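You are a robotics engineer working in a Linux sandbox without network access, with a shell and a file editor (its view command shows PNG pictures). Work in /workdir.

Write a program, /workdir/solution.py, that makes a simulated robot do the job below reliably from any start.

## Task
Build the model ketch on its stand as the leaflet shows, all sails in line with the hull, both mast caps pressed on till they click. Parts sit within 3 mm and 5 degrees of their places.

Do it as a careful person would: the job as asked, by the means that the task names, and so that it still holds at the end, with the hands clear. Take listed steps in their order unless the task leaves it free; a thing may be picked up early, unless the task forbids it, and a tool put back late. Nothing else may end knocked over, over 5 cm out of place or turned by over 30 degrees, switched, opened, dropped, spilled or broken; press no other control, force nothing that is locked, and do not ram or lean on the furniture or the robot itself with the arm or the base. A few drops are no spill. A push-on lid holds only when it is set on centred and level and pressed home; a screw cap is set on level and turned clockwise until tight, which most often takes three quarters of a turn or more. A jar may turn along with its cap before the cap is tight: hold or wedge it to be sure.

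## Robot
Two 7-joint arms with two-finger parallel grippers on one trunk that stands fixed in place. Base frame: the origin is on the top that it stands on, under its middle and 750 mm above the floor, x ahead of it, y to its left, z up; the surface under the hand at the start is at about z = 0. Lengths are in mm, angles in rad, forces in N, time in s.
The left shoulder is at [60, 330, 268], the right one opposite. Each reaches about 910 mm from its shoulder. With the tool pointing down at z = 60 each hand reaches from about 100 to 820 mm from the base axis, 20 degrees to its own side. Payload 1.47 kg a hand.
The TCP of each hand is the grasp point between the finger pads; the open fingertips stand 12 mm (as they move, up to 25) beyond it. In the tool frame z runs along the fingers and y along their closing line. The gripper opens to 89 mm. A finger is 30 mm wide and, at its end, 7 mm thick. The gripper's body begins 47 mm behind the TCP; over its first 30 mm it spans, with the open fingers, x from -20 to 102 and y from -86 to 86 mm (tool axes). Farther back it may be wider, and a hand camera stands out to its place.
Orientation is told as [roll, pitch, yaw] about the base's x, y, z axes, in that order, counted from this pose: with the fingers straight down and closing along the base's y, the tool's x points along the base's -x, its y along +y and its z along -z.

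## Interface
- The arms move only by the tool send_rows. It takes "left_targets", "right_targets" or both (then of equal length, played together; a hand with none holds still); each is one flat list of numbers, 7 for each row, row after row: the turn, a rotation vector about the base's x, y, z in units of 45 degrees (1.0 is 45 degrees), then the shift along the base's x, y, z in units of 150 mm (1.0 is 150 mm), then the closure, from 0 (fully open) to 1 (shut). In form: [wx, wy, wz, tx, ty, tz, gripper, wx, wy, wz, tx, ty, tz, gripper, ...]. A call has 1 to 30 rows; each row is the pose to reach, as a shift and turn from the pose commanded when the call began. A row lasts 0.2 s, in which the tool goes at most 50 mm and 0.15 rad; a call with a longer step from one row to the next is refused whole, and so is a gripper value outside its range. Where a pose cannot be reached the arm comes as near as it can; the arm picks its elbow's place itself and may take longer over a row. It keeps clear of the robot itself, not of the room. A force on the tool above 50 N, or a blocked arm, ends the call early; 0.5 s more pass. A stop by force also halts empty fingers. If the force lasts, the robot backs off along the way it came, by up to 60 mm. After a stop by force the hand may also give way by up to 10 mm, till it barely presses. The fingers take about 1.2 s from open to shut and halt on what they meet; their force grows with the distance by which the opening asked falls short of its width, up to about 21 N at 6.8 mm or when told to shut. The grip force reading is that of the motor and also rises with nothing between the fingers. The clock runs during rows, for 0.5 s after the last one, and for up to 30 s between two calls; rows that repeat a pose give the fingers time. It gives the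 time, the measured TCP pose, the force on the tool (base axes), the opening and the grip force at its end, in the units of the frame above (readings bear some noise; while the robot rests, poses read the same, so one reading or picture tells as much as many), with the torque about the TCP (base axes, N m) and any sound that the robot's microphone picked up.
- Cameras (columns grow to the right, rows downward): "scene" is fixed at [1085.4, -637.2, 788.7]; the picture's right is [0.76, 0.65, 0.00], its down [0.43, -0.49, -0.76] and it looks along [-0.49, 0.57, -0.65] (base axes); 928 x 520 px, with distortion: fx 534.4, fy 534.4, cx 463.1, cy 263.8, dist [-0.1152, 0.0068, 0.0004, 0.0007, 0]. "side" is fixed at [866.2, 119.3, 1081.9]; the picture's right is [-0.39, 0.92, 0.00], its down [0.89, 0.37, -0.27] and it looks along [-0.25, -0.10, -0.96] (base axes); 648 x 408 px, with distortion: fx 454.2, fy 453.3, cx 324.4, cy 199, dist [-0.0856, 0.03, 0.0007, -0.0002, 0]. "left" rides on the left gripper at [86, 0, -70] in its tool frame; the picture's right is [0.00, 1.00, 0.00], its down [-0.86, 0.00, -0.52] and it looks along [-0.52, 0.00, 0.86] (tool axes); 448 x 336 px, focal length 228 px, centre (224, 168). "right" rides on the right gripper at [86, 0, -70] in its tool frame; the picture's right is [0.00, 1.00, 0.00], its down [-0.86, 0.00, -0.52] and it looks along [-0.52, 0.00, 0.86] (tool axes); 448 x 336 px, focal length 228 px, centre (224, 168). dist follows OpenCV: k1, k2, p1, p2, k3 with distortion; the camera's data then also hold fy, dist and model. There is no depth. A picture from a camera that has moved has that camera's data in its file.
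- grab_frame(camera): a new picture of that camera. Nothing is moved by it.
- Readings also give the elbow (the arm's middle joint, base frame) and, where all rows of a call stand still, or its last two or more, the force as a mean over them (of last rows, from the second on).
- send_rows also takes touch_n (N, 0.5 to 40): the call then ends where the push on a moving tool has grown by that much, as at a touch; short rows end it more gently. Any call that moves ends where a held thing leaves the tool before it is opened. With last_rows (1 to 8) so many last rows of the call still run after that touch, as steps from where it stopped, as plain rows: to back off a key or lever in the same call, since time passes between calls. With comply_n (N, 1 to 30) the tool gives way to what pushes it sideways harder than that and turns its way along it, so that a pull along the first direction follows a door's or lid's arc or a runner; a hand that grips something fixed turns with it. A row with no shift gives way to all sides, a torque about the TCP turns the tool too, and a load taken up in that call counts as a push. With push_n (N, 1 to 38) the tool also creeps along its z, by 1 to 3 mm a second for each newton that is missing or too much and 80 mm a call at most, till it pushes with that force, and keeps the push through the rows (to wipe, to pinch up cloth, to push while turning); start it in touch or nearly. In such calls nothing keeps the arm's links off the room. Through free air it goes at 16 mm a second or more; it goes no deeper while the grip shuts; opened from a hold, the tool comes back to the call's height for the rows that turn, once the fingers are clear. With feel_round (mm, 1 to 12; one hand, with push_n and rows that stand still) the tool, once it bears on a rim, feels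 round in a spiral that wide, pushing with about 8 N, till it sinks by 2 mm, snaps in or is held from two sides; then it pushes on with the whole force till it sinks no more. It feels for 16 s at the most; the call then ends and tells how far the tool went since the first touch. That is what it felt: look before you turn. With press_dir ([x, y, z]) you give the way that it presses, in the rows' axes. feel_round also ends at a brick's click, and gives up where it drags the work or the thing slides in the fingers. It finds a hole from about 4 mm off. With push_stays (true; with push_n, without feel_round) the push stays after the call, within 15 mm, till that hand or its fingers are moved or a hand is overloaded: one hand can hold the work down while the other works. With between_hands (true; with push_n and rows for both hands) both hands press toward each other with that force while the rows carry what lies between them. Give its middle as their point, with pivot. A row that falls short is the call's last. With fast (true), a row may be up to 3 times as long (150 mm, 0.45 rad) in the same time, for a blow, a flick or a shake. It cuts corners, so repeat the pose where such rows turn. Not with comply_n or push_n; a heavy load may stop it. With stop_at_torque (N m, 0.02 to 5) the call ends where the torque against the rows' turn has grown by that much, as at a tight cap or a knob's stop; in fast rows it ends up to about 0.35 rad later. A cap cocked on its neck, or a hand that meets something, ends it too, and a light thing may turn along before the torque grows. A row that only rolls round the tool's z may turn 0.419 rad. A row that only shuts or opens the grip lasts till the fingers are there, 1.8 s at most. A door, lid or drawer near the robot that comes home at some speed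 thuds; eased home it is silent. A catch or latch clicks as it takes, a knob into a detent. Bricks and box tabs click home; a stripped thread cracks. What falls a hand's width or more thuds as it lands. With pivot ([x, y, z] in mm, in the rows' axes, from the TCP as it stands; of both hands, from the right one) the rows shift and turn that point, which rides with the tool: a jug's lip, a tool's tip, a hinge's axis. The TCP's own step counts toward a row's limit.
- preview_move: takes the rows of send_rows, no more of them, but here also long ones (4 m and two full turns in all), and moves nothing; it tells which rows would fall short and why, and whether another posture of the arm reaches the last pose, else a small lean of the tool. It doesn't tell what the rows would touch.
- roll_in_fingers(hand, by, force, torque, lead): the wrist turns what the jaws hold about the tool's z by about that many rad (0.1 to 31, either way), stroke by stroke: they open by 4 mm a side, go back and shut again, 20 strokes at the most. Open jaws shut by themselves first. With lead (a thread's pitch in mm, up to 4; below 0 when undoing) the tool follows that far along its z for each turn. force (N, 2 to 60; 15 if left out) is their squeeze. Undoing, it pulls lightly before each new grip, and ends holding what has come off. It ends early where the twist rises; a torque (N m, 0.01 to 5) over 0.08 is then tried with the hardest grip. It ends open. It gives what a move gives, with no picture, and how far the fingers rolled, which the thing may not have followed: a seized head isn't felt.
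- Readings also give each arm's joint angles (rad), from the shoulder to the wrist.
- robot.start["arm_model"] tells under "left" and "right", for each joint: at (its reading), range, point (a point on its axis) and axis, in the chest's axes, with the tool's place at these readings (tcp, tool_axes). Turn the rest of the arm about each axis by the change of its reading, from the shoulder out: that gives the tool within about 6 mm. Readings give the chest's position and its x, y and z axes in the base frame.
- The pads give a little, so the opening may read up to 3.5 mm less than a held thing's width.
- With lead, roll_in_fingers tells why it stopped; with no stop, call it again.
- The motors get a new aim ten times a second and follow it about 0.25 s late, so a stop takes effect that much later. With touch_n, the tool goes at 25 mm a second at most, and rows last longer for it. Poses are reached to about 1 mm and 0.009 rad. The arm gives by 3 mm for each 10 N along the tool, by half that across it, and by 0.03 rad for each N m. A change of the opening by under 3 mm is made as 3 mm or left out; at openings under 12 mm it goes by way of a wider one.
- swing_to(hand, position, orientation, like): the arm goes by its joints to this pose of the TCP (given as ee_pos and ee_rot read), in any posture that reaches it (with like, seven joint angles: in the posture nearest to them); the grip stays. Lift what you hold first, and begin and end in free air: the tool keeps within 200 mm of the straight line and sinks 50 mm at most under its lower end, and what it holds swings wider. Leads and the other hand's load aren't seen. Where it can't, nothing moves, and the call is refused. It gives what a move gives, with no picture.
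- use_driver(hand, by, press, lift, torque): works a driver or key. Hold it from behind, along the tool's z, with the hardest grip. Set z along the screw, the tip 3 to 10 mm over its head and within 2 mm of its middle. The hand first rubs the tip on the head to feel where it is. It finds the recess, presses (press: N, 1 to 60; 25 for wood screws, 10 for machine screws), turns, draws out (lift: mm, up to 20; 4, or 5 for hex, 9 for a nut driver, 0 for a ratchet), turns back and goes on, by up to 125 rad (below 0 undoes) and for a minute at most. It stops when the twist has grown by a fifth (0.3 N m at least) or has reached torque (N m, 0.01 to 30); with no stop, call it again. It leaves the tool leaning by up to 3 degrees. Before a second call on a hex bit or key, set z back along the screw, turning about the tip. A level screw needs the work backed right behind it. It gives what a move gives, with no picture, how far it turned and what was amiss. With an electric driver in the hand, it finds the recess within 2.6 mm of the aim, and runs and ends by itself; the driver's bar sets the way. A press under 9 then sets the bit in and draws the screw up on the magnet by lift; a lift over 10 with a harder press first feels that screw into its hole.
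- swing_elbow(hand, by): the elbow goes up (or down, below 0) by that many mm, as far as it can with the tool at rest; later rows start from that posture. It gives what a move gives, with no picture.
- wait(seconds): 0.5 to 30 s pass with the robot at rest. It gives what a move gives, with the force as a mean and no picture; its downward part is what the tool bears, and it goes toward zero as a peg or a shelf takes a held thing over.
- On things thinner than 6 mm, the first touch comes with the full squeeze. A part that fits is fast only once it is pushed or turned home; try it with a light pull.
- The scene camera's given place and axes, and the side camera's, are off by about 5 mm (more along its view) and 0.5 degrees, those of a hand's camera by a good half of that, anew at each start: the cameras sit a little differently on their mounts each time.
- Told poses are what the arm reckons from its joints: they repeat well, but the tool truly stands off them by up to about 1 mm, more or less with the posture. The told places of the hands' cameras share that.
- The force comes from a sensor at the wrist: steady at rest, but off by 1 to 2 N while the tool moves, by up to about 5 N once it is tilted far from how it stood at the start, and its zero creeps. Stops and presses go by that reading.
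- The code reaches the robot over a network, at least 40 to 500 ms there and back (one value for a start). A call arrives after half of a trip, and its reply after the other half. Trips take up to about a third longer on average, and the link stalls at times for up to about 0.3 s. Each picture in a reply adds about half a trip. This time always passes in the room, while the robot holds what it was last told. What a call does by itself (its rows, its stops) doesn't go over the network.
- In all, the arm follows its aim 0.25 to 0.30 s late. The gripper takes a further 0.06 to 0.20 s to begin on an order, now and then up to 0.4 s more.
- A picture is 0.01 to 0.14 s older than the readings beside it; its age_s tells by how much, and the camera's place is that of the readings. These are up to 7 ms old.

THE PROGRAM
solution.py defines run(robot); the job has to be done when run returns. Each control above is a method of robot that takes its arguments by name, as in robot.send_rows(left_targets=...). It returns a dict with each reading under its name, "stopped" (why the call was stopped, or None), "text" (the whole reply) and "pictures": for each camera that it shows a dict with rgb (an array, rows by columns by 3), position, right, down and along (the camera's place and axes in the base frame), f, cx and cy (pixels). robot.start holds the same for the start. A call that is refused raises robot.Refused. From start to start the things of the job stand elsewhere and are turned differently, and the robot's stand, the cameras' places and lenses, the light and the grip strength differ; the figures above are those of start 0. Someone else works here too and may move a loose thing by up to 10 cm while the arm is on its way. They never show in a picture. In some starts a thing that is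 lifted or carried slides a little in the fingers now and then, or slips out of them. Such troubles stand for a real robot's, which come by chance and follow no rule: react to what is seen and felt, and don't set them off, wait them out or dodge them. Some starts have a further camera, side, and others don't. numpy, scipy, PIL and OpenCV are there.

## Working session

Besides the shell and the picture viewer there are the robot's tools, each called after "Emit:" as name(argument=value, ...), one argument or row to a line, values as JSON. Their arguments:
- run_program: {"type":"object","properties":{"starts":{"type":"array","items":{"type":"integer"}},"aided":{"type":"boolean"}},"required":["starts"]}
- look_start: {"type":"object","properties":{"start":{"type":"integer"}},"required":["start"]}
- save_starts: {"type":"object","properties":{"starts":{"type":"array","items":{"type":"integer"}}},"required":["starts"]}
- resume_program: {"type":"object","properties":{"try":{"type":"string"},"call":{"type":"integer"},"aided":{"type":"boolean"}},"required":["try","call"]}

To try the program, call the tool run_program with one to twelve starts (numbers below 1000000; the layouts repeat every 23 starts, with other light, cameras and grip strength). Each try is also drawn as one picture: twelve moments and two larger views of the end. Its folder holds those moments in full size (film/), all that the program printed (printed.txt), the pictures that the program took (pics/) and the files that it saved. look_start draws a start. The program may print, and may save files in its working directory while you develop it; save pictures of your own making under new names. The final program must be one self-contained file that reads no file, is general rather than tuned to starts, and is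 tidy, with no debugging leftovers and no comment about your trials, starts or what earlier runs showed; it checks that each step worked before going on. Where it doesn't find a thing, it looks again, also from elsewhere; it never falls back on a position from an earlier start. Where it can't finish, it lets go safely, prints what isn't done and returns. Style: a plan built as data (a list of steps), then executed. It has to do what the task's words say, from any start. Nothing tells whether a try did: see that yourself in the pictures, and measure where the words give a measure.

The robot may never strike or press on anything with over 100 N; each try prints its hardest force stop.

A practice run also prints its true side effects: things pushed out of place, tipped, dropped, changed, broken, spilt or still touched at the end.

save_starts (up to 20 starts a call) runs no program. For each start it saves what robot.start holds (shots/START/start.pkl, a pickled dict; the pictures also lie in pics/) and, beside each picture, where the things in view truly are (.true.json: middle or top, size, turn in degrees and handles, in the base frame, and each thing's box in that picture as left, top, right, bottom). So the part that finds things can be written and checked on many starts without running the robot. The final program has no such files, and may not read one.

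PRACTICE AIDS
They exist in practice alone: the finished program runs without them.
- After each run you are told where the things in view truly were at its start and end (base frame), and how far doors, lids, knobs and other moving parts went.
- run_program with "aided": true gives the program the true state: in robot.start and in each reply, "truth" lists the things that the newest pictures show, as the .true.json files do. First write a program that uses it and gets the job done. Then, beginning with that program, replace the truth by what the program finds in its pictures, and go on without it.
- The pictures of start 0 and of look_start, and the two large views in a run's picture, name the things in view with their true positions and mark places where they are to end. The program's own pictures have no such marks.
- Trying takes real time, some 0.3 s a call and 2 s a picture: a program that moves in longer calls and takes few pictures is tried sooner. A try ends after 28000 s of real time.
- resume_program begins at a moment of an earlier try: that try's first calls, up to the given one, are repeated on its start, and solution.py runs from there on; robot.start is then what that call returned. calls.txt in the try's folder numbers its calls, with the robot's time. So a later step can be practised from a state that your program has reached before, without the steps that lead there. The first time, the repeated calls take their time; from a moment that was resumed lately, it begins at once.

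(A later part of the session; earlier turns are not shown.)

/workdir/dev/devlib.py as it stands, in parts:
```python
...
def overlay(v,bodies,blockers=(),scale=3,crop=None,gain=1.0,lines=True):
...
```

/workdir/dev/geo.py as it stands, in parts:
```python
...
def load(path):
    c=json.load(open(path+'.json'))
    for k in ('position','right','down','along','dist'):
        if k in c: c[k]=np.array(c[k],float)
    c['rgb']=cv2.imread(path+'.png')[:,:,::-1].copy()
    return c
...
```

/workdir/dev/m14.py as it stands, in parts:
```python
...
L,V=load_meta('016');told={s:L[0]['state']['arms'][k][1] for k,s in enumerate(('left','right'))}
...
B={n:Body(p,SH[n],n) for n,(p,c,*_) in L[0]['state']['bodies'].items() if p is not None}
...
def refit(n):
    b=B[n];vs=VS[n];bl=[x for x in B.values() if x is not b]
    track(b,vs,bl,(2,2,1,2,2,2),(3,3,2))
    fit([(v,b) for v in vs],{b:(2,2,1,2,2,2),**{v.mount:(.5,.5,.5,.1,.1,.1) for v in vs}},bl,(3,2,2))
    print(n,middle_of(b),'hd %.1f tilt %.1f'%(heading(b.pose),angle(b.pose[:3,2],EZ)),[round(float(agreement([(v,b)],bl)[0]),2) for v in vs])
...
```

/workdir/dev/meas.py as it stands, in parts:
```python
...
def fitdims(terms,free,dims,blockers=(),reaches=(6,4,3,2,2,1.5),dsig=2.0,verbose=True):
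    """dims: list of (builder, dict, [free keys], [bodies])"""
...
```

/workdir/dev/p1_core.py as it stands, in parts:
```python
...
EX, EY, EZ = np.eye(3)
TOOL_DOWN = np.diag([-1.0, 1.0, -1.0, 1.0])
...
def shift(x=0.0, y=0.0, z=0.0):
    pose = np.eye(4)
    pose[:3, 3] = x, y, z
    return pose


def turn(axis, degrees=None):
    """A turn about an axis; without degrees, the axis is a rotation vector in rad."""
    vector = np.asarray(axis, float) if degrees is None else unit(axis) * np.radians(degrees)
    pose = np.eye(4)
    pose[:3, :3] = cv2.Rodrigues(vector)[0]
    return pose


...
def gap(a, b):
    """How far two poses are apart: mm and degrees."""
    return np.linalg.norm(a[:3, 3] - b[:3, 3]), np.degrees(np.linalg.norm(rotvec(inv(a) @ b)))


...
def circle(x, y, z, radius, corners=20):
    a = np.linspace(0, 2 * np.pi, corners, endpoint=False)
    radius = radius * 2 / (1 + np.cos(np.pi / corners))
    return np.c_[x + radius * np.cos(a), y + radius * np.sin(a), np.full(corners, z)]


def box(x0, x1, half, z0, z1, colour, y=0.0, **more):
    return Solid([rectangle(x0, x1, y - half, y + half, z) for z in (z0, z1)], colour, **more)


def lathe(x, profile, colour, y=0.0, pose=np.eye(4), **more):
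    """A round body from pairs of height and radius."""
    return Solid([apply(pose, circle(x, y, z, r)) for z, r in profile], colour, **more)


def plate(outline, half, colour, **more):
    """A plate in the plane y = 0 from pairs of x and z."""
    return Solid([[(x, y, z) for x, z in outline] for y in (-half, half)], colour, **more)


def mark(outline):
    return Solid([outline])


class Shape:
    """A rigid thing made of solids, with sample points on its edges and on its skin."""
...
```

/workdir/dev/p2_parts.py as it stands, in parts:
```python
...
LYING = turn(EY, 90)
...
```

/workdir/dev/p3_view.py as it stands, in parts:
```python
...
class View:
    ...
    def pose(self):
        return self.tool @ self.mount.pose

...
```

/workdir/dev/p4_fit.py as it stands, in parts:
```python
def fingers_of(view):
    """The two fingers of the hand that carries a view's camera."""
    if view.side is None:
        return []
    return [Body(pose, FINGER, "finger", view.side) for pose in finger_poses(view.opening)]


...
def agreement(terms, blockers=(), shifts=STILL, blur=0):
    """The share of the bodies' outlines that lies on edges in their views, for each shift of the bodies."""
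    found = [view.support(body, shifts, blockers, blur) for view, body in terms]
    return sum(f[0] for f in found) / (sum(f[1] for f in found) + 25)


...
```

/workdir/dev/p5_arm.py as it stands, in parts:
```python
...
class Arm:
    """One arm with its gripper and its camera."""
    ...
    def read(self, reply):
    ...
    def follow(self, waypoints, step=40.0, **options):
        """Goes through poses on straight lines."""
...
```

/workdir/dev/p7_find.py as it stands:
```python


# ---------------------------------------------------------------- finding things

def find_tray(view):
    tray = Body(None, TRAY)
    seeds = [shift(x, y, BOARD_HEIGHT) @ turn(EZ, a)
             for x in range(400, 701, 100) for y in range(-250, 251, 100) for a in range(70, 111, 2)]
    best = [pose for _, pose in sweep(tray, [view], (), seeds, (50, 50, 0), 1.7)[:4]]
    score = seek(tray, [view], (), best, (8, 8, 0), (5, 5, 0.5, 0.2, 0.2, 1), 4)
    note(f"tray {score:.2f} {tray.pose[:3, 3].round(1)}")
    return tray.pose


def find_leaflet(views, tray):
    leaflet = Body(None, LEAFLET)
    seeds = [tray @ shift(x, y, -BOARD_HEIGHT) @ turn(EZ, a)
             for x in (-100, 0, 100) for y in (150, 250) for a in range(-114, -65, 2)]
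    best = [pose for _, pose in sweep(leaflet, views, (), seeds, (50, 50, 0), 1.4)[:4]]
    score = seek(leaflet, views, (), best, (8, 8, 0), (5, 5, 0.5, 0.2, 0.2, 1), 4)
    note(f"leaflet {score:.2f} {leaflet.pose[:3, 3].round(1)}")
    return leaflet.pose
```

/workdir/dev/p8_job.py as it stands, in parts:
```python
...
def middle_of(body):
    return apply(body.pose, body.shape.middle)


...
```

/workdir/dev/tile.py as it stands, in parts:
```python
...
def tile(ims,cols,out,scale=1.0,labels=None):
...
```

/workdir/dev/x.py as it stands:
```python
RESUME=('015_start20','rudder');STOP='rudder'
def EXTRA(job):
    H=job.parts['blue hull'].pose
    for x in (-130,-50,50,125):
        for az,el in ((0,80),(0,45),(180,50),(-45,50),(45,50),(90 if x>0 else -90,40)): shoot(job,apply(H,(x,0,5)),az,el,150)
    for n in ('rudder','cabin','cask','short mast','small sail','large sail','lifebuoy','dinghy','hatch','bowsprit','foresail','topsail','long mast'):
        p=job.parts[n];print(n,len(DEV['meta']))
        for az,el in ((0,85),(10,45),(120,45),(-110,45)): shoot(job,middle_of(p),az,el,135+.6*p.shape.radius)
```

```bash
cd /workdir/dev; printf "RESUME=None;STOP='main cap'\n" > x.py; cat m14.py; cat meas.py | sed -n 1,60p; cat m11.py; cat devlib.py; cat show.py; cat mk.sh
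```

```text
from meas import *
from show import SH
L,V=load_meta('016');told={s:L[0]['state']['arms'][k][1] for k,s in enumerate(('left','right'))}
MM={'left':about(told['left'][:3,3],twist(np.r_[-1.3,.9,.4,.2,-.05,-.25]))@told['left'],'right':about(told['right'][:3,3],twist(np.r_[.9,2,-1.9,.05,.05,.1]))@told['right']}
for v in V: v.mount=Body(MM[v.side].copy())
B={n:Body(p,SH[n],n) for n,(p,c,*_) in L[0]['state']['bodies'].items() if p is not None}
I=dict(zip(('rudder','cabin','cask','short mast','small sail','large sail','lifebuoy','dinghy','hatch','bowsprit','foresail','topsail','long mast'),(24,28,32,34,38,42,46,49,52,54,57,61,64)))
ends=list(I.values())[1:]+[68];VS={n:V[a:b] for (n,a),b in zip(I.items(),ends)}
def refit(n):
    b=B[n];vs=VS[n];bl=[x for x in B.values() if x is not b]
    track(b,vs,bl,(2,2,1,2,2,2),(3,3,2))
    fit([(v,b) for v in vs],{b:(2,2,1,2,2,2),**{v.mount:(.5,.5,.5,.1,.1,.1) for v in vs}},bl,(3,2,2))
    print(n,middle_of(b),'hd %.1f tilt %.1f'%(heading(b.pose),angle(b.pose[:3,2],EZ)),[round(float(agreement([(v,b)],bl)[0]),2) for v in vs])
if __name__=='__main__':
  ims=[]
  for n in sys.argv[4:]:
    refit(n)
    ims+=[overlay(v,[B[n]],[x for x in B.values()]+fingers_of(v),float(sys.argv[1]),(int(sys.argv[2]),int(sys.argv[3])),1.2) for v in VS[n]]
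  tile(ims,int(1800/float(sys.argv[1])/int(sys.argv[2])),'../v/a.png')
from devlib import *
def fitdims(terms,free,dims,blockers=(),reaches=(6,4,3,2,2,1.5),dsig=2.0,verbose=True):
    """dims: list of (builder, dict, [free keys], [bodies])"""
    bodies=list(free); first=[b.pose.copy() for b in bodies]
    piv=[apply(b.pose,b.shape.middle if b.shape else np.zeros(3)) for b in bodies]
    keys=[(i,k) for i,(_,d,ks,_) in enumerate(dims) for k in ks]
    d0=np.array([dims[i][1][k] for i,k in keys],float)
    nb=6*len(bodies)
    spread=np.r_[np.concatenate([free[b] for b in bodies]+[[]]),np.full(len(keys),dsig)].astype(float).clip(1e-3)
    ch=np.zeros(len(spread))
    def sp(k,d): bodies[k].pose=about(piv[k],twist(d))@first[k]
    def setd():
        for (i,k),v in zip(keys,d0+ch[nb:]): dims[i][1][k]=float(v)
        for mk,d,ks,bs in dims:
            s=mk(d)
            for b in bs: b.shape=s
    setd()
    for reach in reaches:
        dc=[dims[i][0]({**dims[i][1],k:dims[i][1][k]+.01}).corners for i,k in keys]
        H=np.diag(spread**-2);g=ch/spread**2;tot=[]
        for v,b in terms:
            idx,px,n,l=v.edges(b,[] if b.name=='finger' else [*blockers,*fingers_of(v)])
            if not len(idx): continue
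            off,tr=v.match(px,n,reach); tg=px+n*off[:,None]
            def miss(P): return ((v.pixels(apply(v.place(b),P))-tg)*n).sum(1)
            P=b.shape.points[idx]; r=miss(P); J=np.zeros((len(r),len(ch)))
            for k,bb in enumerate(bodies):
                if bb is b or bb is v.mount:
                    for j in range(6):
                        sp(k,ch[6*k:6*k+6]+.01*np.eye(6)[j]); J[:,6*k+j]=(miss(P)-r)/.01
                    sp(k,ch[6*k:6*k+6])
            for j,(i,k) in enumerate(keys):
                if any(b is x for x in dims[i][3]):
                    e=b.shape.ends[idx];s=b.shape.share[idx]
                    J[:,nb+j]=(miss(dc[j][e[:,0]]*(1-s)+dc[j][e[:,1]]*s)-r)/.01
            w=.5*tr*np.minimum(l,4)/(1+(r/(.4*reach))**2)**2
            H+=J.T@(J*w[:,None]);g=g+J.T@(w*r);tot.append(np.abs(r[tr>.5]))
        ch-=np.linalg.solve(H,g)
        for k in range(len(bodies)): sp(k,ch[6*k:6*k+6])
        setd()
    sd=np.sqrt(np.diag(np.linalg.inv(H)))
    if verbose:
        print('median miss',np.median(np.concatenate(tot)).round(2))
        for k,b in enumerate(bodies): print(' ',b.name or 'mount',b.pose[:3,3],'head %.2f'%heading(b.pose),'ch',ch[6*k:6*k+6])
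        print('  '+', '.join('%s=%.2f%s'%(k,dims[i][1][k],'?' if sd[nb+j]>.3 else '') for j,(i,k) in enumerate(keys)))
def mk_stand(d):
    s=[box(-d['L'],d['L'],d['W'],0,d['H'],'slate')]
    for x in (d['a'],d['b']):
        s+=[lathe(x,[(d['H'],d['r0']),(d['h1'],d['r1'])],'brass'),lathe(x,[(d['h1'],d['r2']),(d['h2'],d['r2']),(d['h3'],d['r3'])],'brass')]
    return Shape(*s)
SD=dict(L=102,W=38,H=13,a=-50,b=50,r0=9,h1=26,r1=7,r2=3.5,h2=35,h3=38,r3=1.5)
SD.update(L=100,W=40,H=17,a=-45,b=45,r0=9.6,r1=7.7,h1=30,r2=3.4,h2=40.5,h3=42,r3=2.2)
def logs():
    out={}
    for n,path,pos in ((7,'../runs/006_start7/log.pkl',(499,-65)),(1,'../runs/005_start1/log.pkl',(549,-65))):
        L,V,M=load_log(path)
        f=f'mount{n}.pkl'
        if os.path.exists(f):
            for s,p in pickle.load(open(f,'rb')).items(): M[s].pose=p
        out[n]=(L,V,M)
from meas import *
L,V=load_meta('016')
B={n:p for n,(p,c,*_) in L[0]['state']['bodies'].items()}
def mk_blue(d):
    return Shape(Solid([waterline(*RED_TOP, -22), waterline(d['st'], d['bow'], d['beam'], d['tr'], d['stem'], 0)], "deck"),
    box(d['rx']-d['rw'], d['rx']+d['rw'], d['rw'], 0, d['rh'], "brass"), mark(rectangle(d['rx']-d['ri'], d['rx']+d['ri'], -d['ri'], d['ri'], d['rh']-d['rd'])),
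    *[lathe(x, [(0, d['mr']), (d['mh'], d['mr'])], "brass") for x in (d['m1'], d['m2'])], *[mark(circle(x, 0, d['mh']-d['md'], d['mi'])) for x in (d['m1'], d['m2'])],
    box(d['c0'], d['c1'], d['cw'], 0, d['bh'], "teak"), lathe(d['kx'], [(0, d['kr']), (d['kh'], d['kr'])], "teak"), box(d['d0'], d['d1'], d['dw'], 0, d['bh'], "teak"),
    box(d['h0'], d['h1'], d['hw'], 0, d['bh'], "teak"), box(d['f0'], d['f1'], d['fw'], 0, d['fh'], "brass"), box(d['s0'], d['s1'], d['sw'], 0, d['sh'], "brass"),
    box(d['t0'], d['t1'], d['tw'], 0, d['th'], "brass"), spacing=1.5)
D=dict(st=-155.3,bow=163.6,beam=29.2,tr=16.9,stem=2.2,rx=-143,rw=5.5,rh=12.5,ri=3.5,rd=1.5,mr=7.8,mh=24,m1=-95,m2=50,md=2,mi=4.5,c0=-76,c1=-48,cw=11,bh=4,kx=-29,kr=2.9,kh=8.4,d0=1,d1=25,dw=5,h0=69,h1=83,hw=7,f0=93,f1=113,fw=4,fh=16,s0=116,s1=120,sw=6,sh=10.3,t0=128,t1=152,tw=6.5,th=10.4)
h=Body(shift(499.6,-65.4,88.1)@turn(EZ,90),mk_blue(D),'blue hull');vs=V[:24]
m0=[v.mount.pose.copy() for v in vs]
for v in vs: fit([(v,h)],{v.mount:(1,1,1,.3,.3,.3)},(),(5,4,3,2,2))
for k,v in enumerate(vs):
    c=apply(v.tool@m0[k],[0,0,150.]);c2=apply(v.pose,[0,0,150.]);print(k,v.side[0],(c2-c),'tilt %.0f'%angle(v.tool[:3,2],-EZ),'%.2f'%agreement([(v,h)])[0])
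fitdims([(v,h) for v in vs],{v.mount:(1,1,1,.3,.3,.3) for v in vs},[(mk_blue,D,[k for k in D if k not in('m2',)],[h])],reaches=(2,2,2,1.5,1.5),verbose=False)
print({k:round(x,1) for k,x in D.items()})
ims=[]
for k in (0,1,2,3,4,5,18,19,20,21,22,23):
    im=overlay(V[k],[h],fingers_of(V[k]),3,None,1.2);ims.append(im[3*105:3*235,3*149:3*299])
tile(ims,4,'../v/a.png')
import pickle,sys,os,json
import numpy as np
np.set_printoptions(precision=2,suppress=True,linewidth=170)
from tile import tile
G={}
for f in ('p1_core.py','p2_parts.py','p3_view.py','p4_fit.py','p5_arm.py','p6_plan.py','p7_find.py','p8_job.py'):
    f=os.path.join(os.path.dirname(os.path.abspath(__file__)),f)
    if os.path.exists(f): exec(compile(open(f).read(),f,'exec'),globals())
def tool_of(e):
    T=np.eye(4);T[:3,:3]=e['R'];T[:3,3]=e['p'];return T@TOOL_DOWN
def load_log(path):
    L=pickle.load(open(path,'rb')); M={};told={}
    for side in ('left','right'):
        ms=[inv(tool_of(e))@camera_pose(e['cam']) for e in L if e['side']==side]
        if not ms: continue
        m=np.eye(4);m[:3,3]=np.median([x[:3,3] for x in ms],0);m[:3,:3]=Rotation.from_matrix([x[:3,:3] for x in ms]).mean().as_matrix()
        told[side]=m;M[side]=Body(m.copy())
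    V=[View(e['cam'],M[e['side']],camera_pose(e['cam'])@inv(told[e['side']]),e['side'],e.get('open',88.8)) for e in L]
    return L,V,M
def overlay(v,bodies,blockers=(),scale=3,crop=None,gain=1.0,lines=True):
    im=cv2.resize(np.clip(v.rgb[:,:,::-1]*float(gain),0,255).astype(np.uint8),None,fx=scale,fy=scale,interpolation=cv2.INTER_CUBIC)
    allp=[]
    for b in bodies:
        idx,px,n,l=v.edges(b,list(blockers)+list(bodies))
        allp.append(px)
        if lines:
          for p in (px+.5)*scale-.5:
            cv2.circle(im,(int(round(p[0])),int(round(p[1]))),1 if scale>2 else 0,(255,0,255) if b.name=='finger' else (255,255,0),-1)
    if crop:
        p=allp[0]; c=(p.min(0)+p.max(0))/2 if len(p) else v.centre
        w,h=crop; x=int(np.clip(c[0]-w/2,0,v.size[0]-w));y=int(np.clip(c[1]-h/2,0,v.size[1]-h))
        im=im[int(y*scale):int((y+h)*scale),int(x*scale):int((x+w)*scale)]
    return im
def ortho(v,T,x0,x1,y0,y1,s=5,grid=10,gain=1.0):
    "picture rectified on plane z=0 of frame T; x right, y up"
    X,Y=np.meshgrid(np.arange(x0,x1,1/s),np.arange(y1,y0,-1/s))
    P=apply(T,np.stack([X,Y,0*X],-1))
    px=v.project(P).astype(np.float32)
    im=cv2.remap(np.clip(v.rgb[:,:,::-1]*float(gain),0,255).astype(np.uint8),px[...,0],px[...,1],cv2.INTER_CUBIC)
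    o=im.copy()
    for x in range(int(np.ceil(x0/grid))*grid,int(x1),grid):
        cv2.line(o,(int((x-x0)*s),0),(int((x-x0)*s),im.shape[0]),(255,255,0),1)
        if x%(2*grid)==0: cv2.putText(im,str(x),(int((x-x0)*s)+1,10),0,.38,(0,255,0),1)
    for y in range(int(np.ceil(y0/grid))*grid,int(y1),grid):
        cv2.line(o,(0,int((y1-y)*s)),(im.shape[1],int((y1-y)*s)),(255,255,0),1)
        if y%(2*grid)==0: cv2.putText(im,str(y),(0,int((y1-y)*s)-1),0,.38,(0,255,0),1)
    return cv2.addWeighted(im,.7,o,.3,0)
def load_meta(run):
    import glob
    path=glob.glob('/workdir/runs/%s*/meta.pkl'%run)[0]
    L=pickle.load(open(path,'rb'));V=[]
    for e in L:
        cam=dict(e['cam']);cam['rgb']=cv2.imdecode(cam['rgb'],1)
        k=('left','right').index(e['side']);a=e['state']['arms'][k]
        V.append(View(cam,Body(a[0].copy()),camera_pose(cam)@inv(a[1]),e['side'],e['open']))
    return L,V
def fk_points(model,q,chest=(0,0,268)):
    P=np.array(model['point'],float);A=np.array(model['axis'],float);P=np.r_[P,[model['tcp']]]
    for j in range(7):
        T=about(P[j],turn(A[j]*(q[j]-model['at'][j])+1e-12))
        P[j+1:]=apply(T,P[j+1:]);A[j+1:]=A[j+1:]@T[:3,:3].T
    return P+chest,A
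def reply_pose(r,side):
    T=shift(*r[side+'_ee_pos']);T[:3,:3]=Rotation.from_euler('xyz',r[side+'_ee_rot']).as_matrix();return T@TOOL_DOWN
"show.py RUN 'v1,v2' 'names' [scale w h lines]"
from devlib import *
SH={'stand':STAND,'board':BOARD,'holders':HOLDERS,'leaflet':LEAFLET,**{s.part:KINDS[s.kind].shape for s in PLAN}}
def bodies_at(L,k):
    return {n:Body(p,SH[n],n,c) for n,(p,c,*_) in L[k]['state']['bodies'].items() if p is not None}
if __name__=='__main__':
    L,V=load_meta(sys.argv[1]);ks=eval('['+sys.argv[2]+']');names=sys.argv[3].split(',')
    a=[float(x) for x in sys.argv[4:]]+[None]*5;sc=a[0] or 3;w=int(a[1] or 150);h=int(a[2] or 130);mode=a[3] if a[3] is not None else 2
    ims=[];lab=[]
    for k in ks:
        k,j=k if isinstance(k,tuple) else (k,k)
        B=bodies_at(L,j);bs=[B[n] for n in names if n in B and B[n].carrier in (None,V[k].side)]
        for lines in {2:(False,True),1:(True,),0:(False,)}[mode]:
            ims.append(overlay(V[k],bs,fingers_of(V[k]),sc,(w,h),1.25,lines));lab.append(k)
    tile(ims,int(a[4] or max(1,1800//(w*sc))),'/workdir/v/a.png',1,lab)
#!/bin/bash
cd /workdir/dev; cat "$@" > ../solution.py; python3 -m py_compile ../solution.py
```

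```bash
cd /workdir/dev; python m14.py 3 100 100 "short mast" "small sail" bowsprit foresail 2>&1 | tail -20
```

```text
short mast [ 524.72 -445.22   71.11] hd 90.9 tilt 0.2 [0.48, 0.63, 0.67, 0.71]
small sail [ 494.24 -349.72   63.95] hd 89.9 tilt 1.0 [0.66, 0.58, 0.66, 0.7]
bowsprit [601.38 257.23  25.53] hd 89.7 tilt 1.5 [0.72, 0.65, 0.66]
foresail [490.73 236.68  85.49] hd 89.7 tilt 2.0 [0.7, 0.64, 0.58, 0.67]
```

View /workdir/v/a.png

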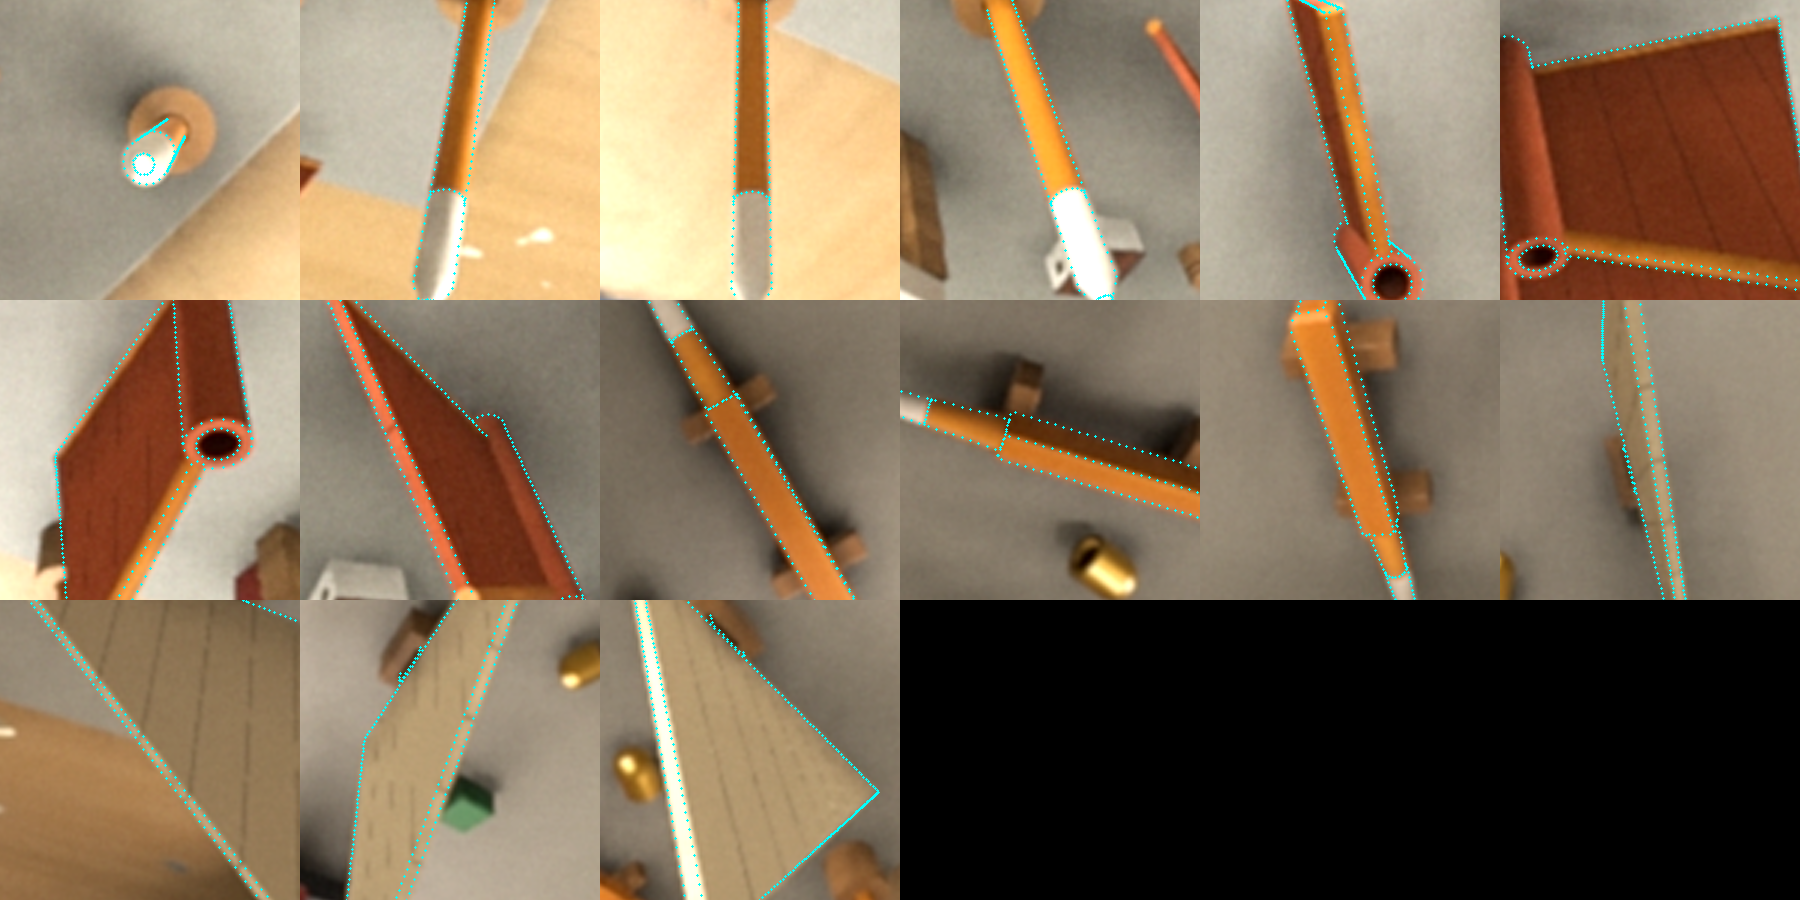

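```bash
cd /workdir/dev; cat > m15.py <<'E'
from m14 import *
def go(n,mk,D,keys=None):
    b=B[n];b.shape=mk(D);refit(n);vs=VS[n];bl=[x for x in B.values() if x is not b]
    fitdims([(v,b) for v in vs],{b:(1,1,.3,2,2,2),**{v.mount:(.4,.4,.4,.1,.1,.1) for v in vs}},[(mk,D,keys or list(D),[b])],bl,reaches=(3,3,2,2,1.5,1.5),verbose=False)
    print(n,{k:round(x,1) for k,x in D.items()},middle_of(b),[round(float(agreement([(v,b)],bl)[0]),2) for v in vs])
    return [overlay(v,[b],list(B.values())+fingers_of(v),4,(75,75),1.2) for v in vs]
def rud(d): return Shape(box(-3, 3, 3, 0, 14.6, "orange"), box(d['h0'], d['h1'], d['hw'], d['z0'], d['z1'], "white"), lathe(0,[(d['h1'],d['tr']),(d['t1'],d['tr'])],"orange",pose=shift(0,0,d['tz'])@LYING),
    plate([(d['a'], d['z0']), (d['b'], d['bz']), (d['c'], d['cz']), (d['e'], d['cz']), (d['e'], d['z0'])], d['pw'], "tan"),spacing=1.5)
def hat(d): return Shape(box(-d['w'],d['w'],d['w'],0,d['h'],'green'),spacing=1.5)
def buo(d): return Shape(lathe(0, [(d['t'] * (1 - np.cos(a)), d['R'] + d['t'] * np.sin(a)) for a in np.linspace(0, np.pi, 7)], "buoy"), mark(circle(0, 0, d['hz'], d['hr'])),spacing=1.5)
def sl(d): return Shape(lathe(0, [(0, d['r']), (d['h'], d['r'])], 'tan'), mark(circle(0, 0, d['h'], d['ri'])), plate([(-6, 11), (-83.5, 12.7), (-56.3, 106.5), (-6, 80)], d['w'], 'tan'))
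ims=go('rudder',rud,dict(h0=-26,h1=7.9,hw=5.9,z0=14.6,z1=26,tr=2,t1=31,tz=23,a=-22.6,b=-34.7,bz=-24.4,c=-32.6,cz=-41.3,e=-11.7,pw=1.9))
ims+=go('hatch',hat,dict(w=10.6,h=13.5))
ims+=go('lifebuoy',buo,dict(t=4.2,R=7.7,hz=6,hr=3.8))
ims+=go('small sail',sl,dict(r=7,h=80,ri=4.3,w=1.6))
tile(ims,6,'../v/a.png')
print(L[0]['truth'].get('rudder'),L[0]['truth'].get('fore hatch'),L[0]['truth'].get('lifebuoy'))
E
python m15.py
```

```text
rudder [ 599.8  -401.64   49.01] hd 89.9 tilt 2.6 [0.64, 0.52, 0.45, 0.63]
rudder {'h0': -25.2, 'h1': 7.6, 'hw': 5.8, 'z0': 14.5, 'z1': 26.1, 'tr': 2.2, 't1': 30.2, 'tz': 23.1, 'a': -23.0, 'b': -34.6, 'bz': -24.0, 'c': -32.9, 'cz': -40.5, 'e': -11.6, 'pw': 2.1} [ 599.91 -402.25   49.46] [0.73, 0.56, 0.58, 0.67]
hatch [555.23 129.79  17.35] hd -103.2 tilt 1.0 [0.73, 0.54]
hatch {'w': 10.9, 'h': 13.0} [555.14 129.85  17.08] [0.71, 0.61]
lifebuoy [688.71 -22.81  15.87] hd -144.0 tilt 0.9 [0.59, 0.54, 0.58]
lifebuoy {'t': 4.3, 'R': 7.6, 'hz': 6.0, 'hr': 3.8} [688.73 -22.8   15.94] [0.59, 0.54, 0.58]
small sail [ 494.2  -349.76   63.73] hd 89.8 tilt 0.9 [0.66, 0.6, 0.65, 0.69]
small sail {'r': 6.8, 'h': 80.0, 'ri': 3.9, 'w': 1.7} [ 494.22 -349.78   63.64] [0.68, 0.61, 0.66, 0.71]
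{'name': 'rudder', 'centre': [600.0, -402.0, 49.0], 'size': [66.0, 12.0, 68.0], 'yaw': 90.0, 'tilt': 3, 'foot_top_z': [13.0, 84.0]} {'name': 'fore hatch', 'centre': [555.0, 132.0, 18.0], 'size': [22.0, 22.0, 14.0], 'yaw': -103.0, 'tilt': 0, 'foot_top_z': [11.0, 25.0]} {'name': 'lifebuoy', 'centre': [689.0, -22.0, 15.0], 'size': [24.0, 23.0, 8.0], 'yaw': -144.0, 'tilt': 0, 'foot_top_z': [11.0, 19.0]}
```

View /workdir/v/a.png

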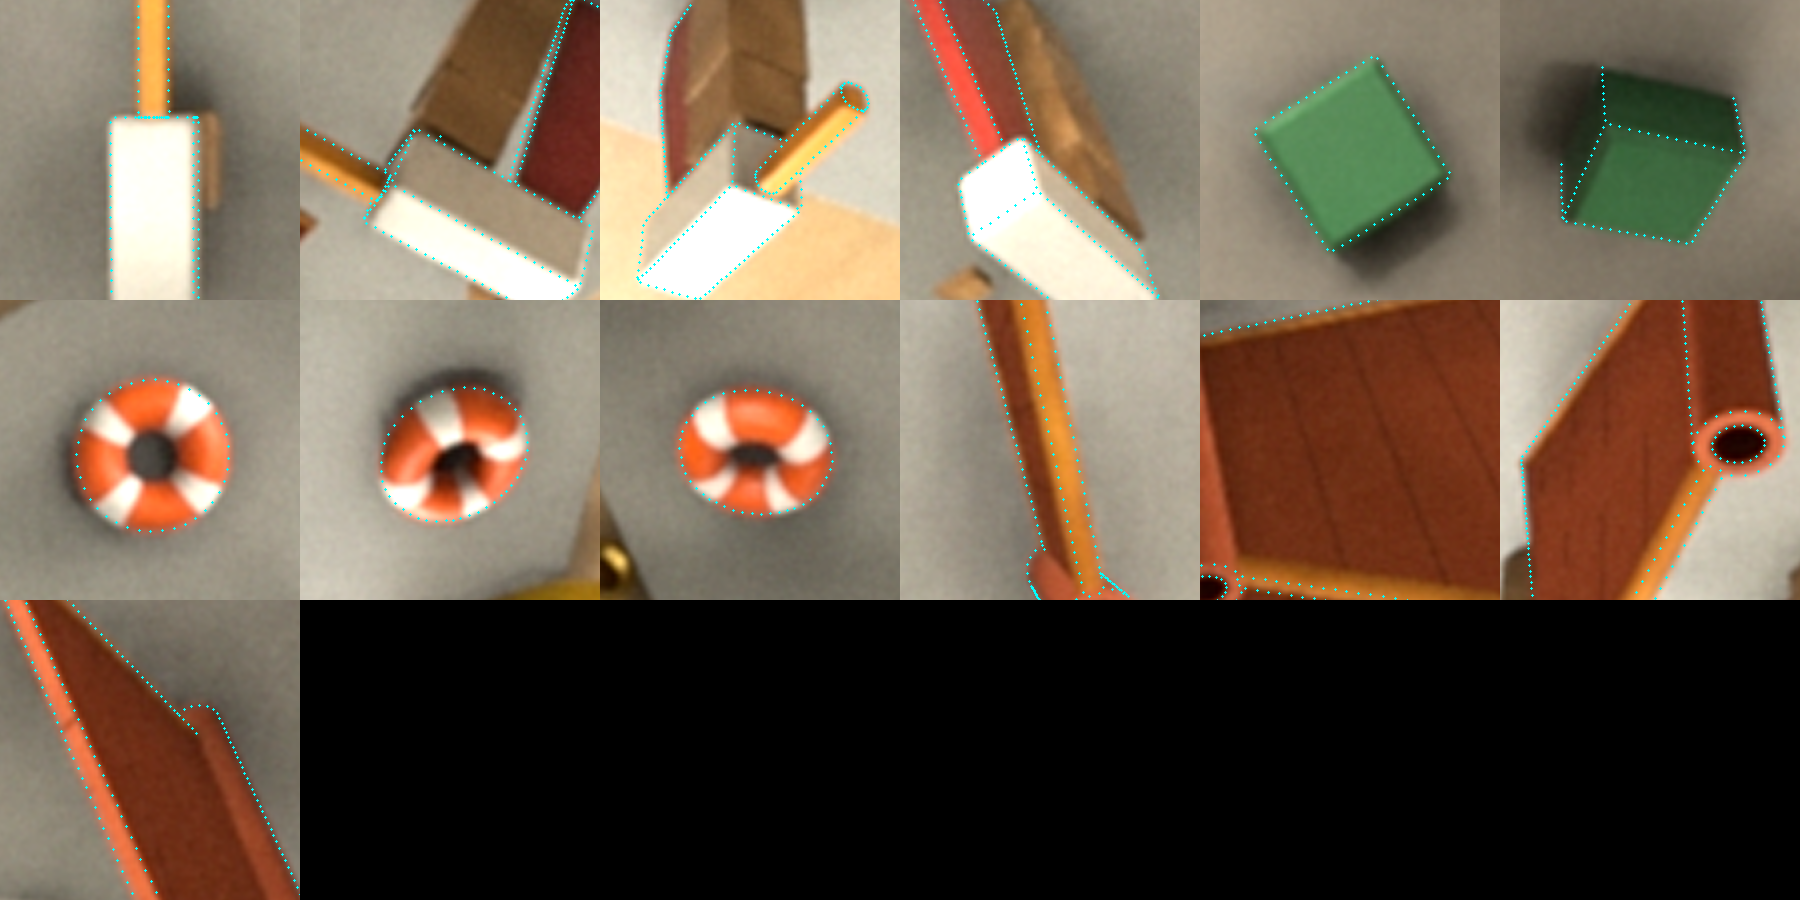

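```bash
cd /workdir/dev; cat > m16.py <<'E'
from devlib import *
S=pickle.load(open('../runs/015_start20/sends.pkl','rb'))
C=pickle.load(open('../runs/015_start20/calls.pkl','rb'))
sr=[c for c in C if c[0]=='send_rows']
print(len(S),len(sr))
for k,((side,b,g,r,n,o,st),c) in enumerate(zip(S,sr)):
    d=gap(b,g)
    if d[0]<45 and k>30: print(k,side[0],'step %.1f %.1f'%d,'err',(r-g)[:3,3],'%.2f'%gap(r,g)[1],n,o,'F',np.array(c[2][side+'_ft_force']),'T',np.array(c[2][side+'_torque']),str(st)[:40])
print(sr[60][2]['text'])
E
python m16.py | cut -c1-190 | tail -75
```

```text
Traceback (most recent call last):
  File "/workdir/dev/m16.py", line 2, in <module>
    S=pickle.load(open('../runs/015_start20/sends.pkl','rb'))
                  ~~~~^^^^^^^^^^^^^^^^^^^^^^^^^^^^^^^^^^^^^^
FileNotFoundError: [Errno 2] No such file or directory: '../runs/015_start20/sends.pkl'
```

```bash
cd /workdir/dev; ls ../runs/015*/ ../runs/016*/; cat > m16.py <<'E'
from devlib import *
C=pickle.load(open('../runs/015_start20/calls.pkl','rb'))
last={}
for k,(n,o,r) in enumerate(C):
    if k<40 or n!='send_rows': continue
    for s in ('left','right'):
        p=np.array(r[s+'_ee_pos'])
        if s in last and .15<np.linalg.norm(p-last[s])<45 or (s in last and o and np.linalg.norm(p-last[s])>.15): print(k,s[0],p-last[s],o,np.array(r[s+'_ft_force']),np.array(r[s+'_torque']),str(r['stopped'])[:60])
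        last[s]=p
print(C[60][2]['text'])
E
python m16.py | cut -c1-190 | tail -75
```

```text
../runs/015_start20/:
calls.pkl
calls.txt
film
film.png
meta.pkl
pics
printed.txt
solution.py
states.pkl

../runs/016_start20/:
calls.pkl
calls.txt
film
film.png
meta.pkl
pics
printed.txt
sends.pkl
solution.py
49 l [-0.1  0.2  0.1] {} [-0.3  0.2  0.1] [-0.02 -0.05  0.01] None
51 l [ 0.1 -0.2 -0.1] {} [-0.3  0.2  0. ] [-0.03 -0.05  0.01] None
51 r [ 7.6 -1.7 -0.1] {} [-0.2 -0.4  0.4] [ 0.05 -0.03 -0.01] None
52 r [ 8.7 -3.4 -1.7] {} [-0.3 -0.4  0.4] [ 0.06 -0.04 -0.01] None
53 r [ 7.1 -2.5 -0.3] {} [ 0.1 -0.2  0.1] [ 0.04  0.01 -0.01] None
55 r [-30.3 -22.9  -6.2] {} [-0.1 -0.7 -0.1] [ 0.11 -0.01  0.01] None
56 r [-20.3 -14.6  -5. ] {} [-0.4 -0.7  0. ] [ 0.11 -0.05  0.  ] None
64 l [-0.1  0.1  0.1] {} [-0.3  0.1  0. ] [-0.01 -0.05  0.01] None
66 r [ -0.3  -0.3 -17.5] {} [ 0.2 -0.8 -0.6] [ 0.1   0.04 -0.02] None
67 r [ -0.2   0.6 -42.5] {'touch_n': 5} [ 0.1 -0.3  0.1] [0.04 0.02 0.  ] None
69 r [0.5 0.8 1. ] {} [ 0.4 -0.2  0.2] [0.01 0.01 0.02] None
70 r [ 0.1 -0.1 19.3] {} [ 0.1 -0.2 -1.1] [0.03 0.02 0.  ] None
72 r [ 0.3 -0.3 40.7] {} [ 0.1 -0.4 -1. ] [0.06 0.   0.  ] None
74 r [ 1.1 -1.  -4.5] {} [-0.1 -0.2 -0.9] [ 0.03 -0.02  0.  ] None
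76 r [-1.1  1.6 -7.8] {} [ 0.   0.  -1.5] [-0.02  0.01  0.  ] None
77 r [-0.4 -1.2 -0.5] {} [ 0.2 -0.3 -1. ] [ 0.04  0.04 -0.01] None
78 r [  1.1  -0.2 -16.1] {'touch_n': 5} [ 0.1 -0.1 -1.1] [0.02 0.01 0.  ] None
96 l [ 0.5 17.7 -2.6] {} [-0.5  0.1  0.4] [-0.02 -0.1   0.02] None
98 l [ 0.2 17.5 -1.4] {} [-0.2  0.2 -0.1] [-0.03 -0.03  0.01] None
100 l [ 0.7 19.  -3.9] {} [-0.1  0.3  0. ] [-0.04 -0.01  0.01] None
102 l [-0.1  4.4  0.2] {} [-0.3 -0.3  0.1] [ 0.04 -0.04  0.01] None
104 l [  0.9 -17.1 -29.2] {} [-0.4  0.   0. ] [ 0.01 -0.06  0.  ] None
105 l [ -0.6 -17.9 -28.4] {} [-0.3  0.3  0.2] [-0.04 -0.05  0.  ] None
106 l [  0.4 -16.9 -30.3] {} [-0.5 -0.2  0.4] [ 0.03 -0.08  0.  ] None
107 l [ 0.6 -2.3 -3.1] {} [-0.3  0.6  0.5] [-0.08 -0.05  0.02] None
109 l [  0.   -1.1 -16.3] {} [-0.3  0.2  0.1] [-0.06 -0.06  0.  ] None
110 l [ -0.9  -0.2 -40.5] {'touch_n': 5} [-0.6  0.2  0.3] [-0.04 -0.09  0.01] None
112 l [-0.1 -0.1 -0.3] {} [0.1 0.4 0.4] [-0.13 -0.02  0.02] None
113 l [ 0.   0.1 20.3] {} [-0.1 -0.1 -1.8] [ 0.03 -0.01  0.  ] None
117 r [-0.1 -0.2  0. ] {} [0.3 0.  0. ] [ 0.    0.05 -0.01] None
118 l [  2.1   0.7 -25.3] {} [ 0.3  0.  -1.9] [0.   0.02 0.02] None
118 r [0.1 0.2 0. ] {} [ 0.3 -0.1  0. ] [ 0.02  0.05 -0.01] None
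120 l [ -2.6   0.5 -10.2] {} [-0.1  0.  -1.3] [ 0.   -0.02  0.01] None
121 l [ 1.5 -1.4  0.6] {} [-0.3  0.3 -1.3] [-0.04 -0.05  0.  ] None
122 l [  0.    0.8 -10.2] {'touch_n': 5} [ 0.5 -0.9 -1.3] [-0.06 -0.02  0.  ] stopped in row 1 (left hand): the force on the tool changed 
124 l [0.3 0.  0.1] {'touch_n': 5} [ 0.1 -0.1 -1.6] [0.03 0.01 0.01] stopped in row 1 (left hand): the force on the tool changed 
127 l [-0.2  0.   0. ] {'touch_n': 5} [ 0.2 -0.1 -1.4] [-0.04  0.02  0.  ] stopped in row 1 (left hand): the force on the tool changed 
133 l [-1.6 19.9 -2.3] {} [ 0.   0.5 -0.4] [-0.08 -0.03  0.  ] None
134 l [-0.4 22.6 -3. ] {} [-0.1  0.3  0.2] [-0.05 -0.03  0.01] None
135 l [-0.6 15.4 -2.1] {} [-0.3  0.4  0.7] [-0.06 -0.05  0.  ] None
143 l [-5.  19.5  4.4] {} [ 0.  -0.2  0.1] [0.03 0.   0.  ] None
145 l [0.2 0.  0. ] {} [ 0.1 -0.2  0.1] [0.03 0.01 0.01] None
148 r [ 1.1 -2.   0.7] {} [ 0.  -0.2  0.2] [0.03 0.01 0.  ] None
149 r [-0.5 -1.1 -1.6] {} [ 0.  -0.1  0.1] [0.02 0.01 0.  ] None
151 r [ 1.3 -0.4  1.1] {} [0.1 0.  0. ] [0.   0.02 0.  ] None
153 r [-3.5 -7.2 25.3] {} [0.1 0.  0.1] [ 0.    0.02 -0.01] None
155 r [  0.6  -0.3 -14.7] {} [ 0.  -0.1  0.2] [0.01 0.01 0.  ] None
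156 r [  0.    0.4 -45.2] {'touch_n': 5} [-0.1 -0.3  0.1] [ 0.04  0.   -0.01] None
158 r [1.  0.1 0.1] {} [ 2.4 -0.3  0.2] [ 0.   -0.02 -0.07] None
159 r [-0.2  0.2 35.4] {} [ 0.  -0.2  0.1] [ 0.02  0.   -0.01] None
161 r [-1.   0.  40.2] {} [ 0.1 -0.1 -0.1] [ 0.02  0.01 -0.01] None
163 r [  0.1  -1.  -12.2] {} [ 0.2 -0.1  0. ] [ 0.01  0.02 -0.01] None
165 r [ 0.2  0.1 -9.9] {} [-0.1 -0.4  0. ] [ 0.06 -0.01  0.  ] None
166 r [ 0.  -0.1  1.1] {} [ 0.  -0.5  0. ] [ 0.06  0.01 -0.01] None
167 r [ -0.2  -1.4 -12.8] {'touch_n': 5} [ 0.2 -0.3  2.2] [ 0.04  0.02 -0.01] stopped in row 1 (right hand): the force on the tool changed
168 r [ 0.7  0.3 -0.5] {'touch_n': 5} [ 0.3 -1.1  2.3] [ 0.01  0.   -0.01] stopped in row 1 (right hand): the force on the tool changed
169 r [-0.4  0.1 -0.2] {'touch_n': 5} [ 0.8 -1.5  2.3] [ 0.   -0.03 -0.01] stopped in row 1 (right hand): the force on the tool changed
170 r [ 0.5  0.  -0.2] {'touch_n': 5} [ 0.3 -1.4  2.1] [ 0.    0.   -0.01] stopped in row 1 (right hand): the force on the tool changed
171 r [-0.2  0.1  0.2] {'touch_n': 5} [ 0.5 -1.   1.9] [-0.01 -0.03 -0.01] stopped in row 1 (right hand): the force on the tool changed
172 r [ 0.1 -0.1  0.1] {'touch_n': 5} [ 0.3 -1.2  2.6] [ 0.    0.02 -0.01] stopped in row 1 (right hand): the force on the tool changed
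174 r [-0.4  0.9 -1.1] {} [ 0.1 -0.1  0. ] [ 0.01  0.01 -0.01] None
178 r [ -2.8 -30.1  -0.1] {} [-0.1 -0.5 -0.2] [ 0.07 -0.01  0.  ] None
179 r [ 1.1 -5.9 -0.6] {} [-0.5 -0.4  0. ] [ 0.06 -0.08 -0.02] None
189 r [ 0.1  0.1 -0.1] {} [-0.1  0.2  0.4] [-0.03 -0.01  0.  ] None
190 l [12.6 -8.6 -8.4] {} [-0.2  0.4  0. ] [-0.07 -0.06  0.02] None
191 r [-0.1 -0.1 -0.1] {} [0.  0.1 0.3] [-0.02  0.    0.  ] None
193 l [11.8 -8.4 -1. ] {} [ 0.1 -0.3  0.2] [ 0.03 -0.02  0.  ] None
195 l [11.9 -7.7 -0.5] {} [-0.2  0.4  0.5] [-0.05 -0.05  0.01] None
198 l [-14.2  -9.2   1.8] {} [-0.2  0.2  0. ] [-0.02 -0.02  0.  ] None
199 l [-9.  -4.6  1.4] {} [0.  0.1 0.2] [-0.02  0.02  0.  ] None
201 l [  0.    3.1 -14.6] {} [-0.1  0.1  0.2] [-0.02  0.01  0.  ] None
202 l [ -0.6  12.1 -43.9] {'touch_n': 5} [-0.4 -0.2  0.3] [ 0.02 -0.02 -0.01] None
204 l [ 0.6 -0.7  0.5] {} [ 2.3 -0.4  0.7] [-0.03  0.08  0.07] None
205 l [-0.3  0.4 -0.3] {} [ 0.  -0.1  0.3] [0.01 0.01 0.  ] None
taken
```

```bash
cd /workdir/dev; cat > e6.py <<'E'

import pickle
def run(robot):
    log=[]
    for side in ('right',):
        a=Arm(robot,side)
        a.follow([shift(470,-200,200)@turn(EZ,-60)@TOOL_DOWN])
        def go(d,rep=1,**o):
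            rows=[0,0,0,*(np.array(d)/150),0]*rep
            r=robot.send_rows(**{side+'_targets':[float(x) for x in rows]},**o);a.read(r)
            log.append((d,rep,o,a.pose.copy(),a.force.copy(),a.joints.copy(),r['time']))
        go((0,0,0))
        for s in (.3,1,3):
            for ax in range(3):
                for sg in (1,1,1,-1,-1,-1): go(np.eye(3)[ax]*s*sg)
        for k in range(4): go((0,0,0))
        for k in range(8): go((0,0,-2))
        for k in range(8): go((0,0,2),3)
        for k in range(4): go((0,0,-10),1,touch_n=2)
        for k in range(4): go((0,0,10),1,touch_n=1)
    pickle.dump(log,open('log.pkl','wb'))
E
./mk.sh p[1-5]_*.py e6.py
```

```text
(no output)
```

Emit:
run_program(
  starts=[20],
)

```text
start 20: the program ran to its end; ended at 76 s after 84 calls; force stops 0; side effects: none; picture: runs/017_start20/film.png
truly, at the start (base frame, mm): red lower hull middle [675.0, -280.0, 28.0], turned 90.0 degrees; blue upper hull middle [706.0, 261.0, 34.0], turned 97.0 degrees; rudder middle [600.0, -402.0, 49.0], turned 90.0 degrees; bowsprit middle [600.0, 259.0, 25.0], turned -88.0 degrees; deck cabin middle [584.0, -279.0, 25.0], turned -152.0 degrees; lifebuoy middle [689.0, -22.0, 15.0], turned -144.0 degrees; water cask middle [552.0, -219.0, 21.0], turned -170.0 degrees; dinghy middle [710.0, -74.0, 19.0], turned 11.0 degrees; fore hatch middle [555.0, 132.0, 18.0], turned -103.0 degrees; long mast middle [525.0, 345.0, 109.0], turned 90.0 degrees; short mast middle [525.0, -445.0, 71.0], turned 90.0 degrees; large sail middle [410.0, -346.0, 75.0], turned 90.0 degrees; topsail middle [410.0, 306.0, 42.0], turned 90.0 degrees; small sail middle [495.0, -349.0, 63.0], turned 90.0 degrees; foresail middle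 [490.0, 238.0, 84.0], turned 90.0 degrees; mast cap middle [734.0, 19.0, 8.0], turned 56.0 degrees
truly, at the end (base frame, mm): red lower hull middle [675.0, -280.0, 28.0], turned 90.0 degrees; blue upper hull middle [706.0, 261.0, 34.0], turned 97.0 degrees; rudder middle [600.0, -402.0, 49.0], turned 90.0 degrees; bowsprit middle [600.0, 259.0, 25.0], turned -88.0 degrees; deck cabin middle [584.0, -279.0, 25.0], turned -152.0 degrees; lifebuoy middle [689.0, -22.0, 15.0], turned -144.0 degrees; water cask middle [552.0, -219.0, 21.0], turned -170.0 degrees; dinghy middle [710.0, -74.0, 19.0], turned 11.0 degrees; fore hatch middle [555.0, 132.0, 18.0], turned -103.0 degrees; long mast middle [525.0, 345.0, 109.0], turned 90.0 degrees; short mast middle [525.0, -445.0, 71.0], turned 90.0 degrees; large sail middle [410.0, -346.0, 75.0], turned 90.0 degrees; topsail middle [410.0, 306.0, 42.0], turned 90.0 degrees; small sail middle [495.0, -349.0, 63.0], turned 90.0 degrees; foresail middle [490.0, 238.0, 84.0], turned 90.0 degrees; mast cap middle [734.0, 19.0, 8.0], turned 56.0 degrees
```

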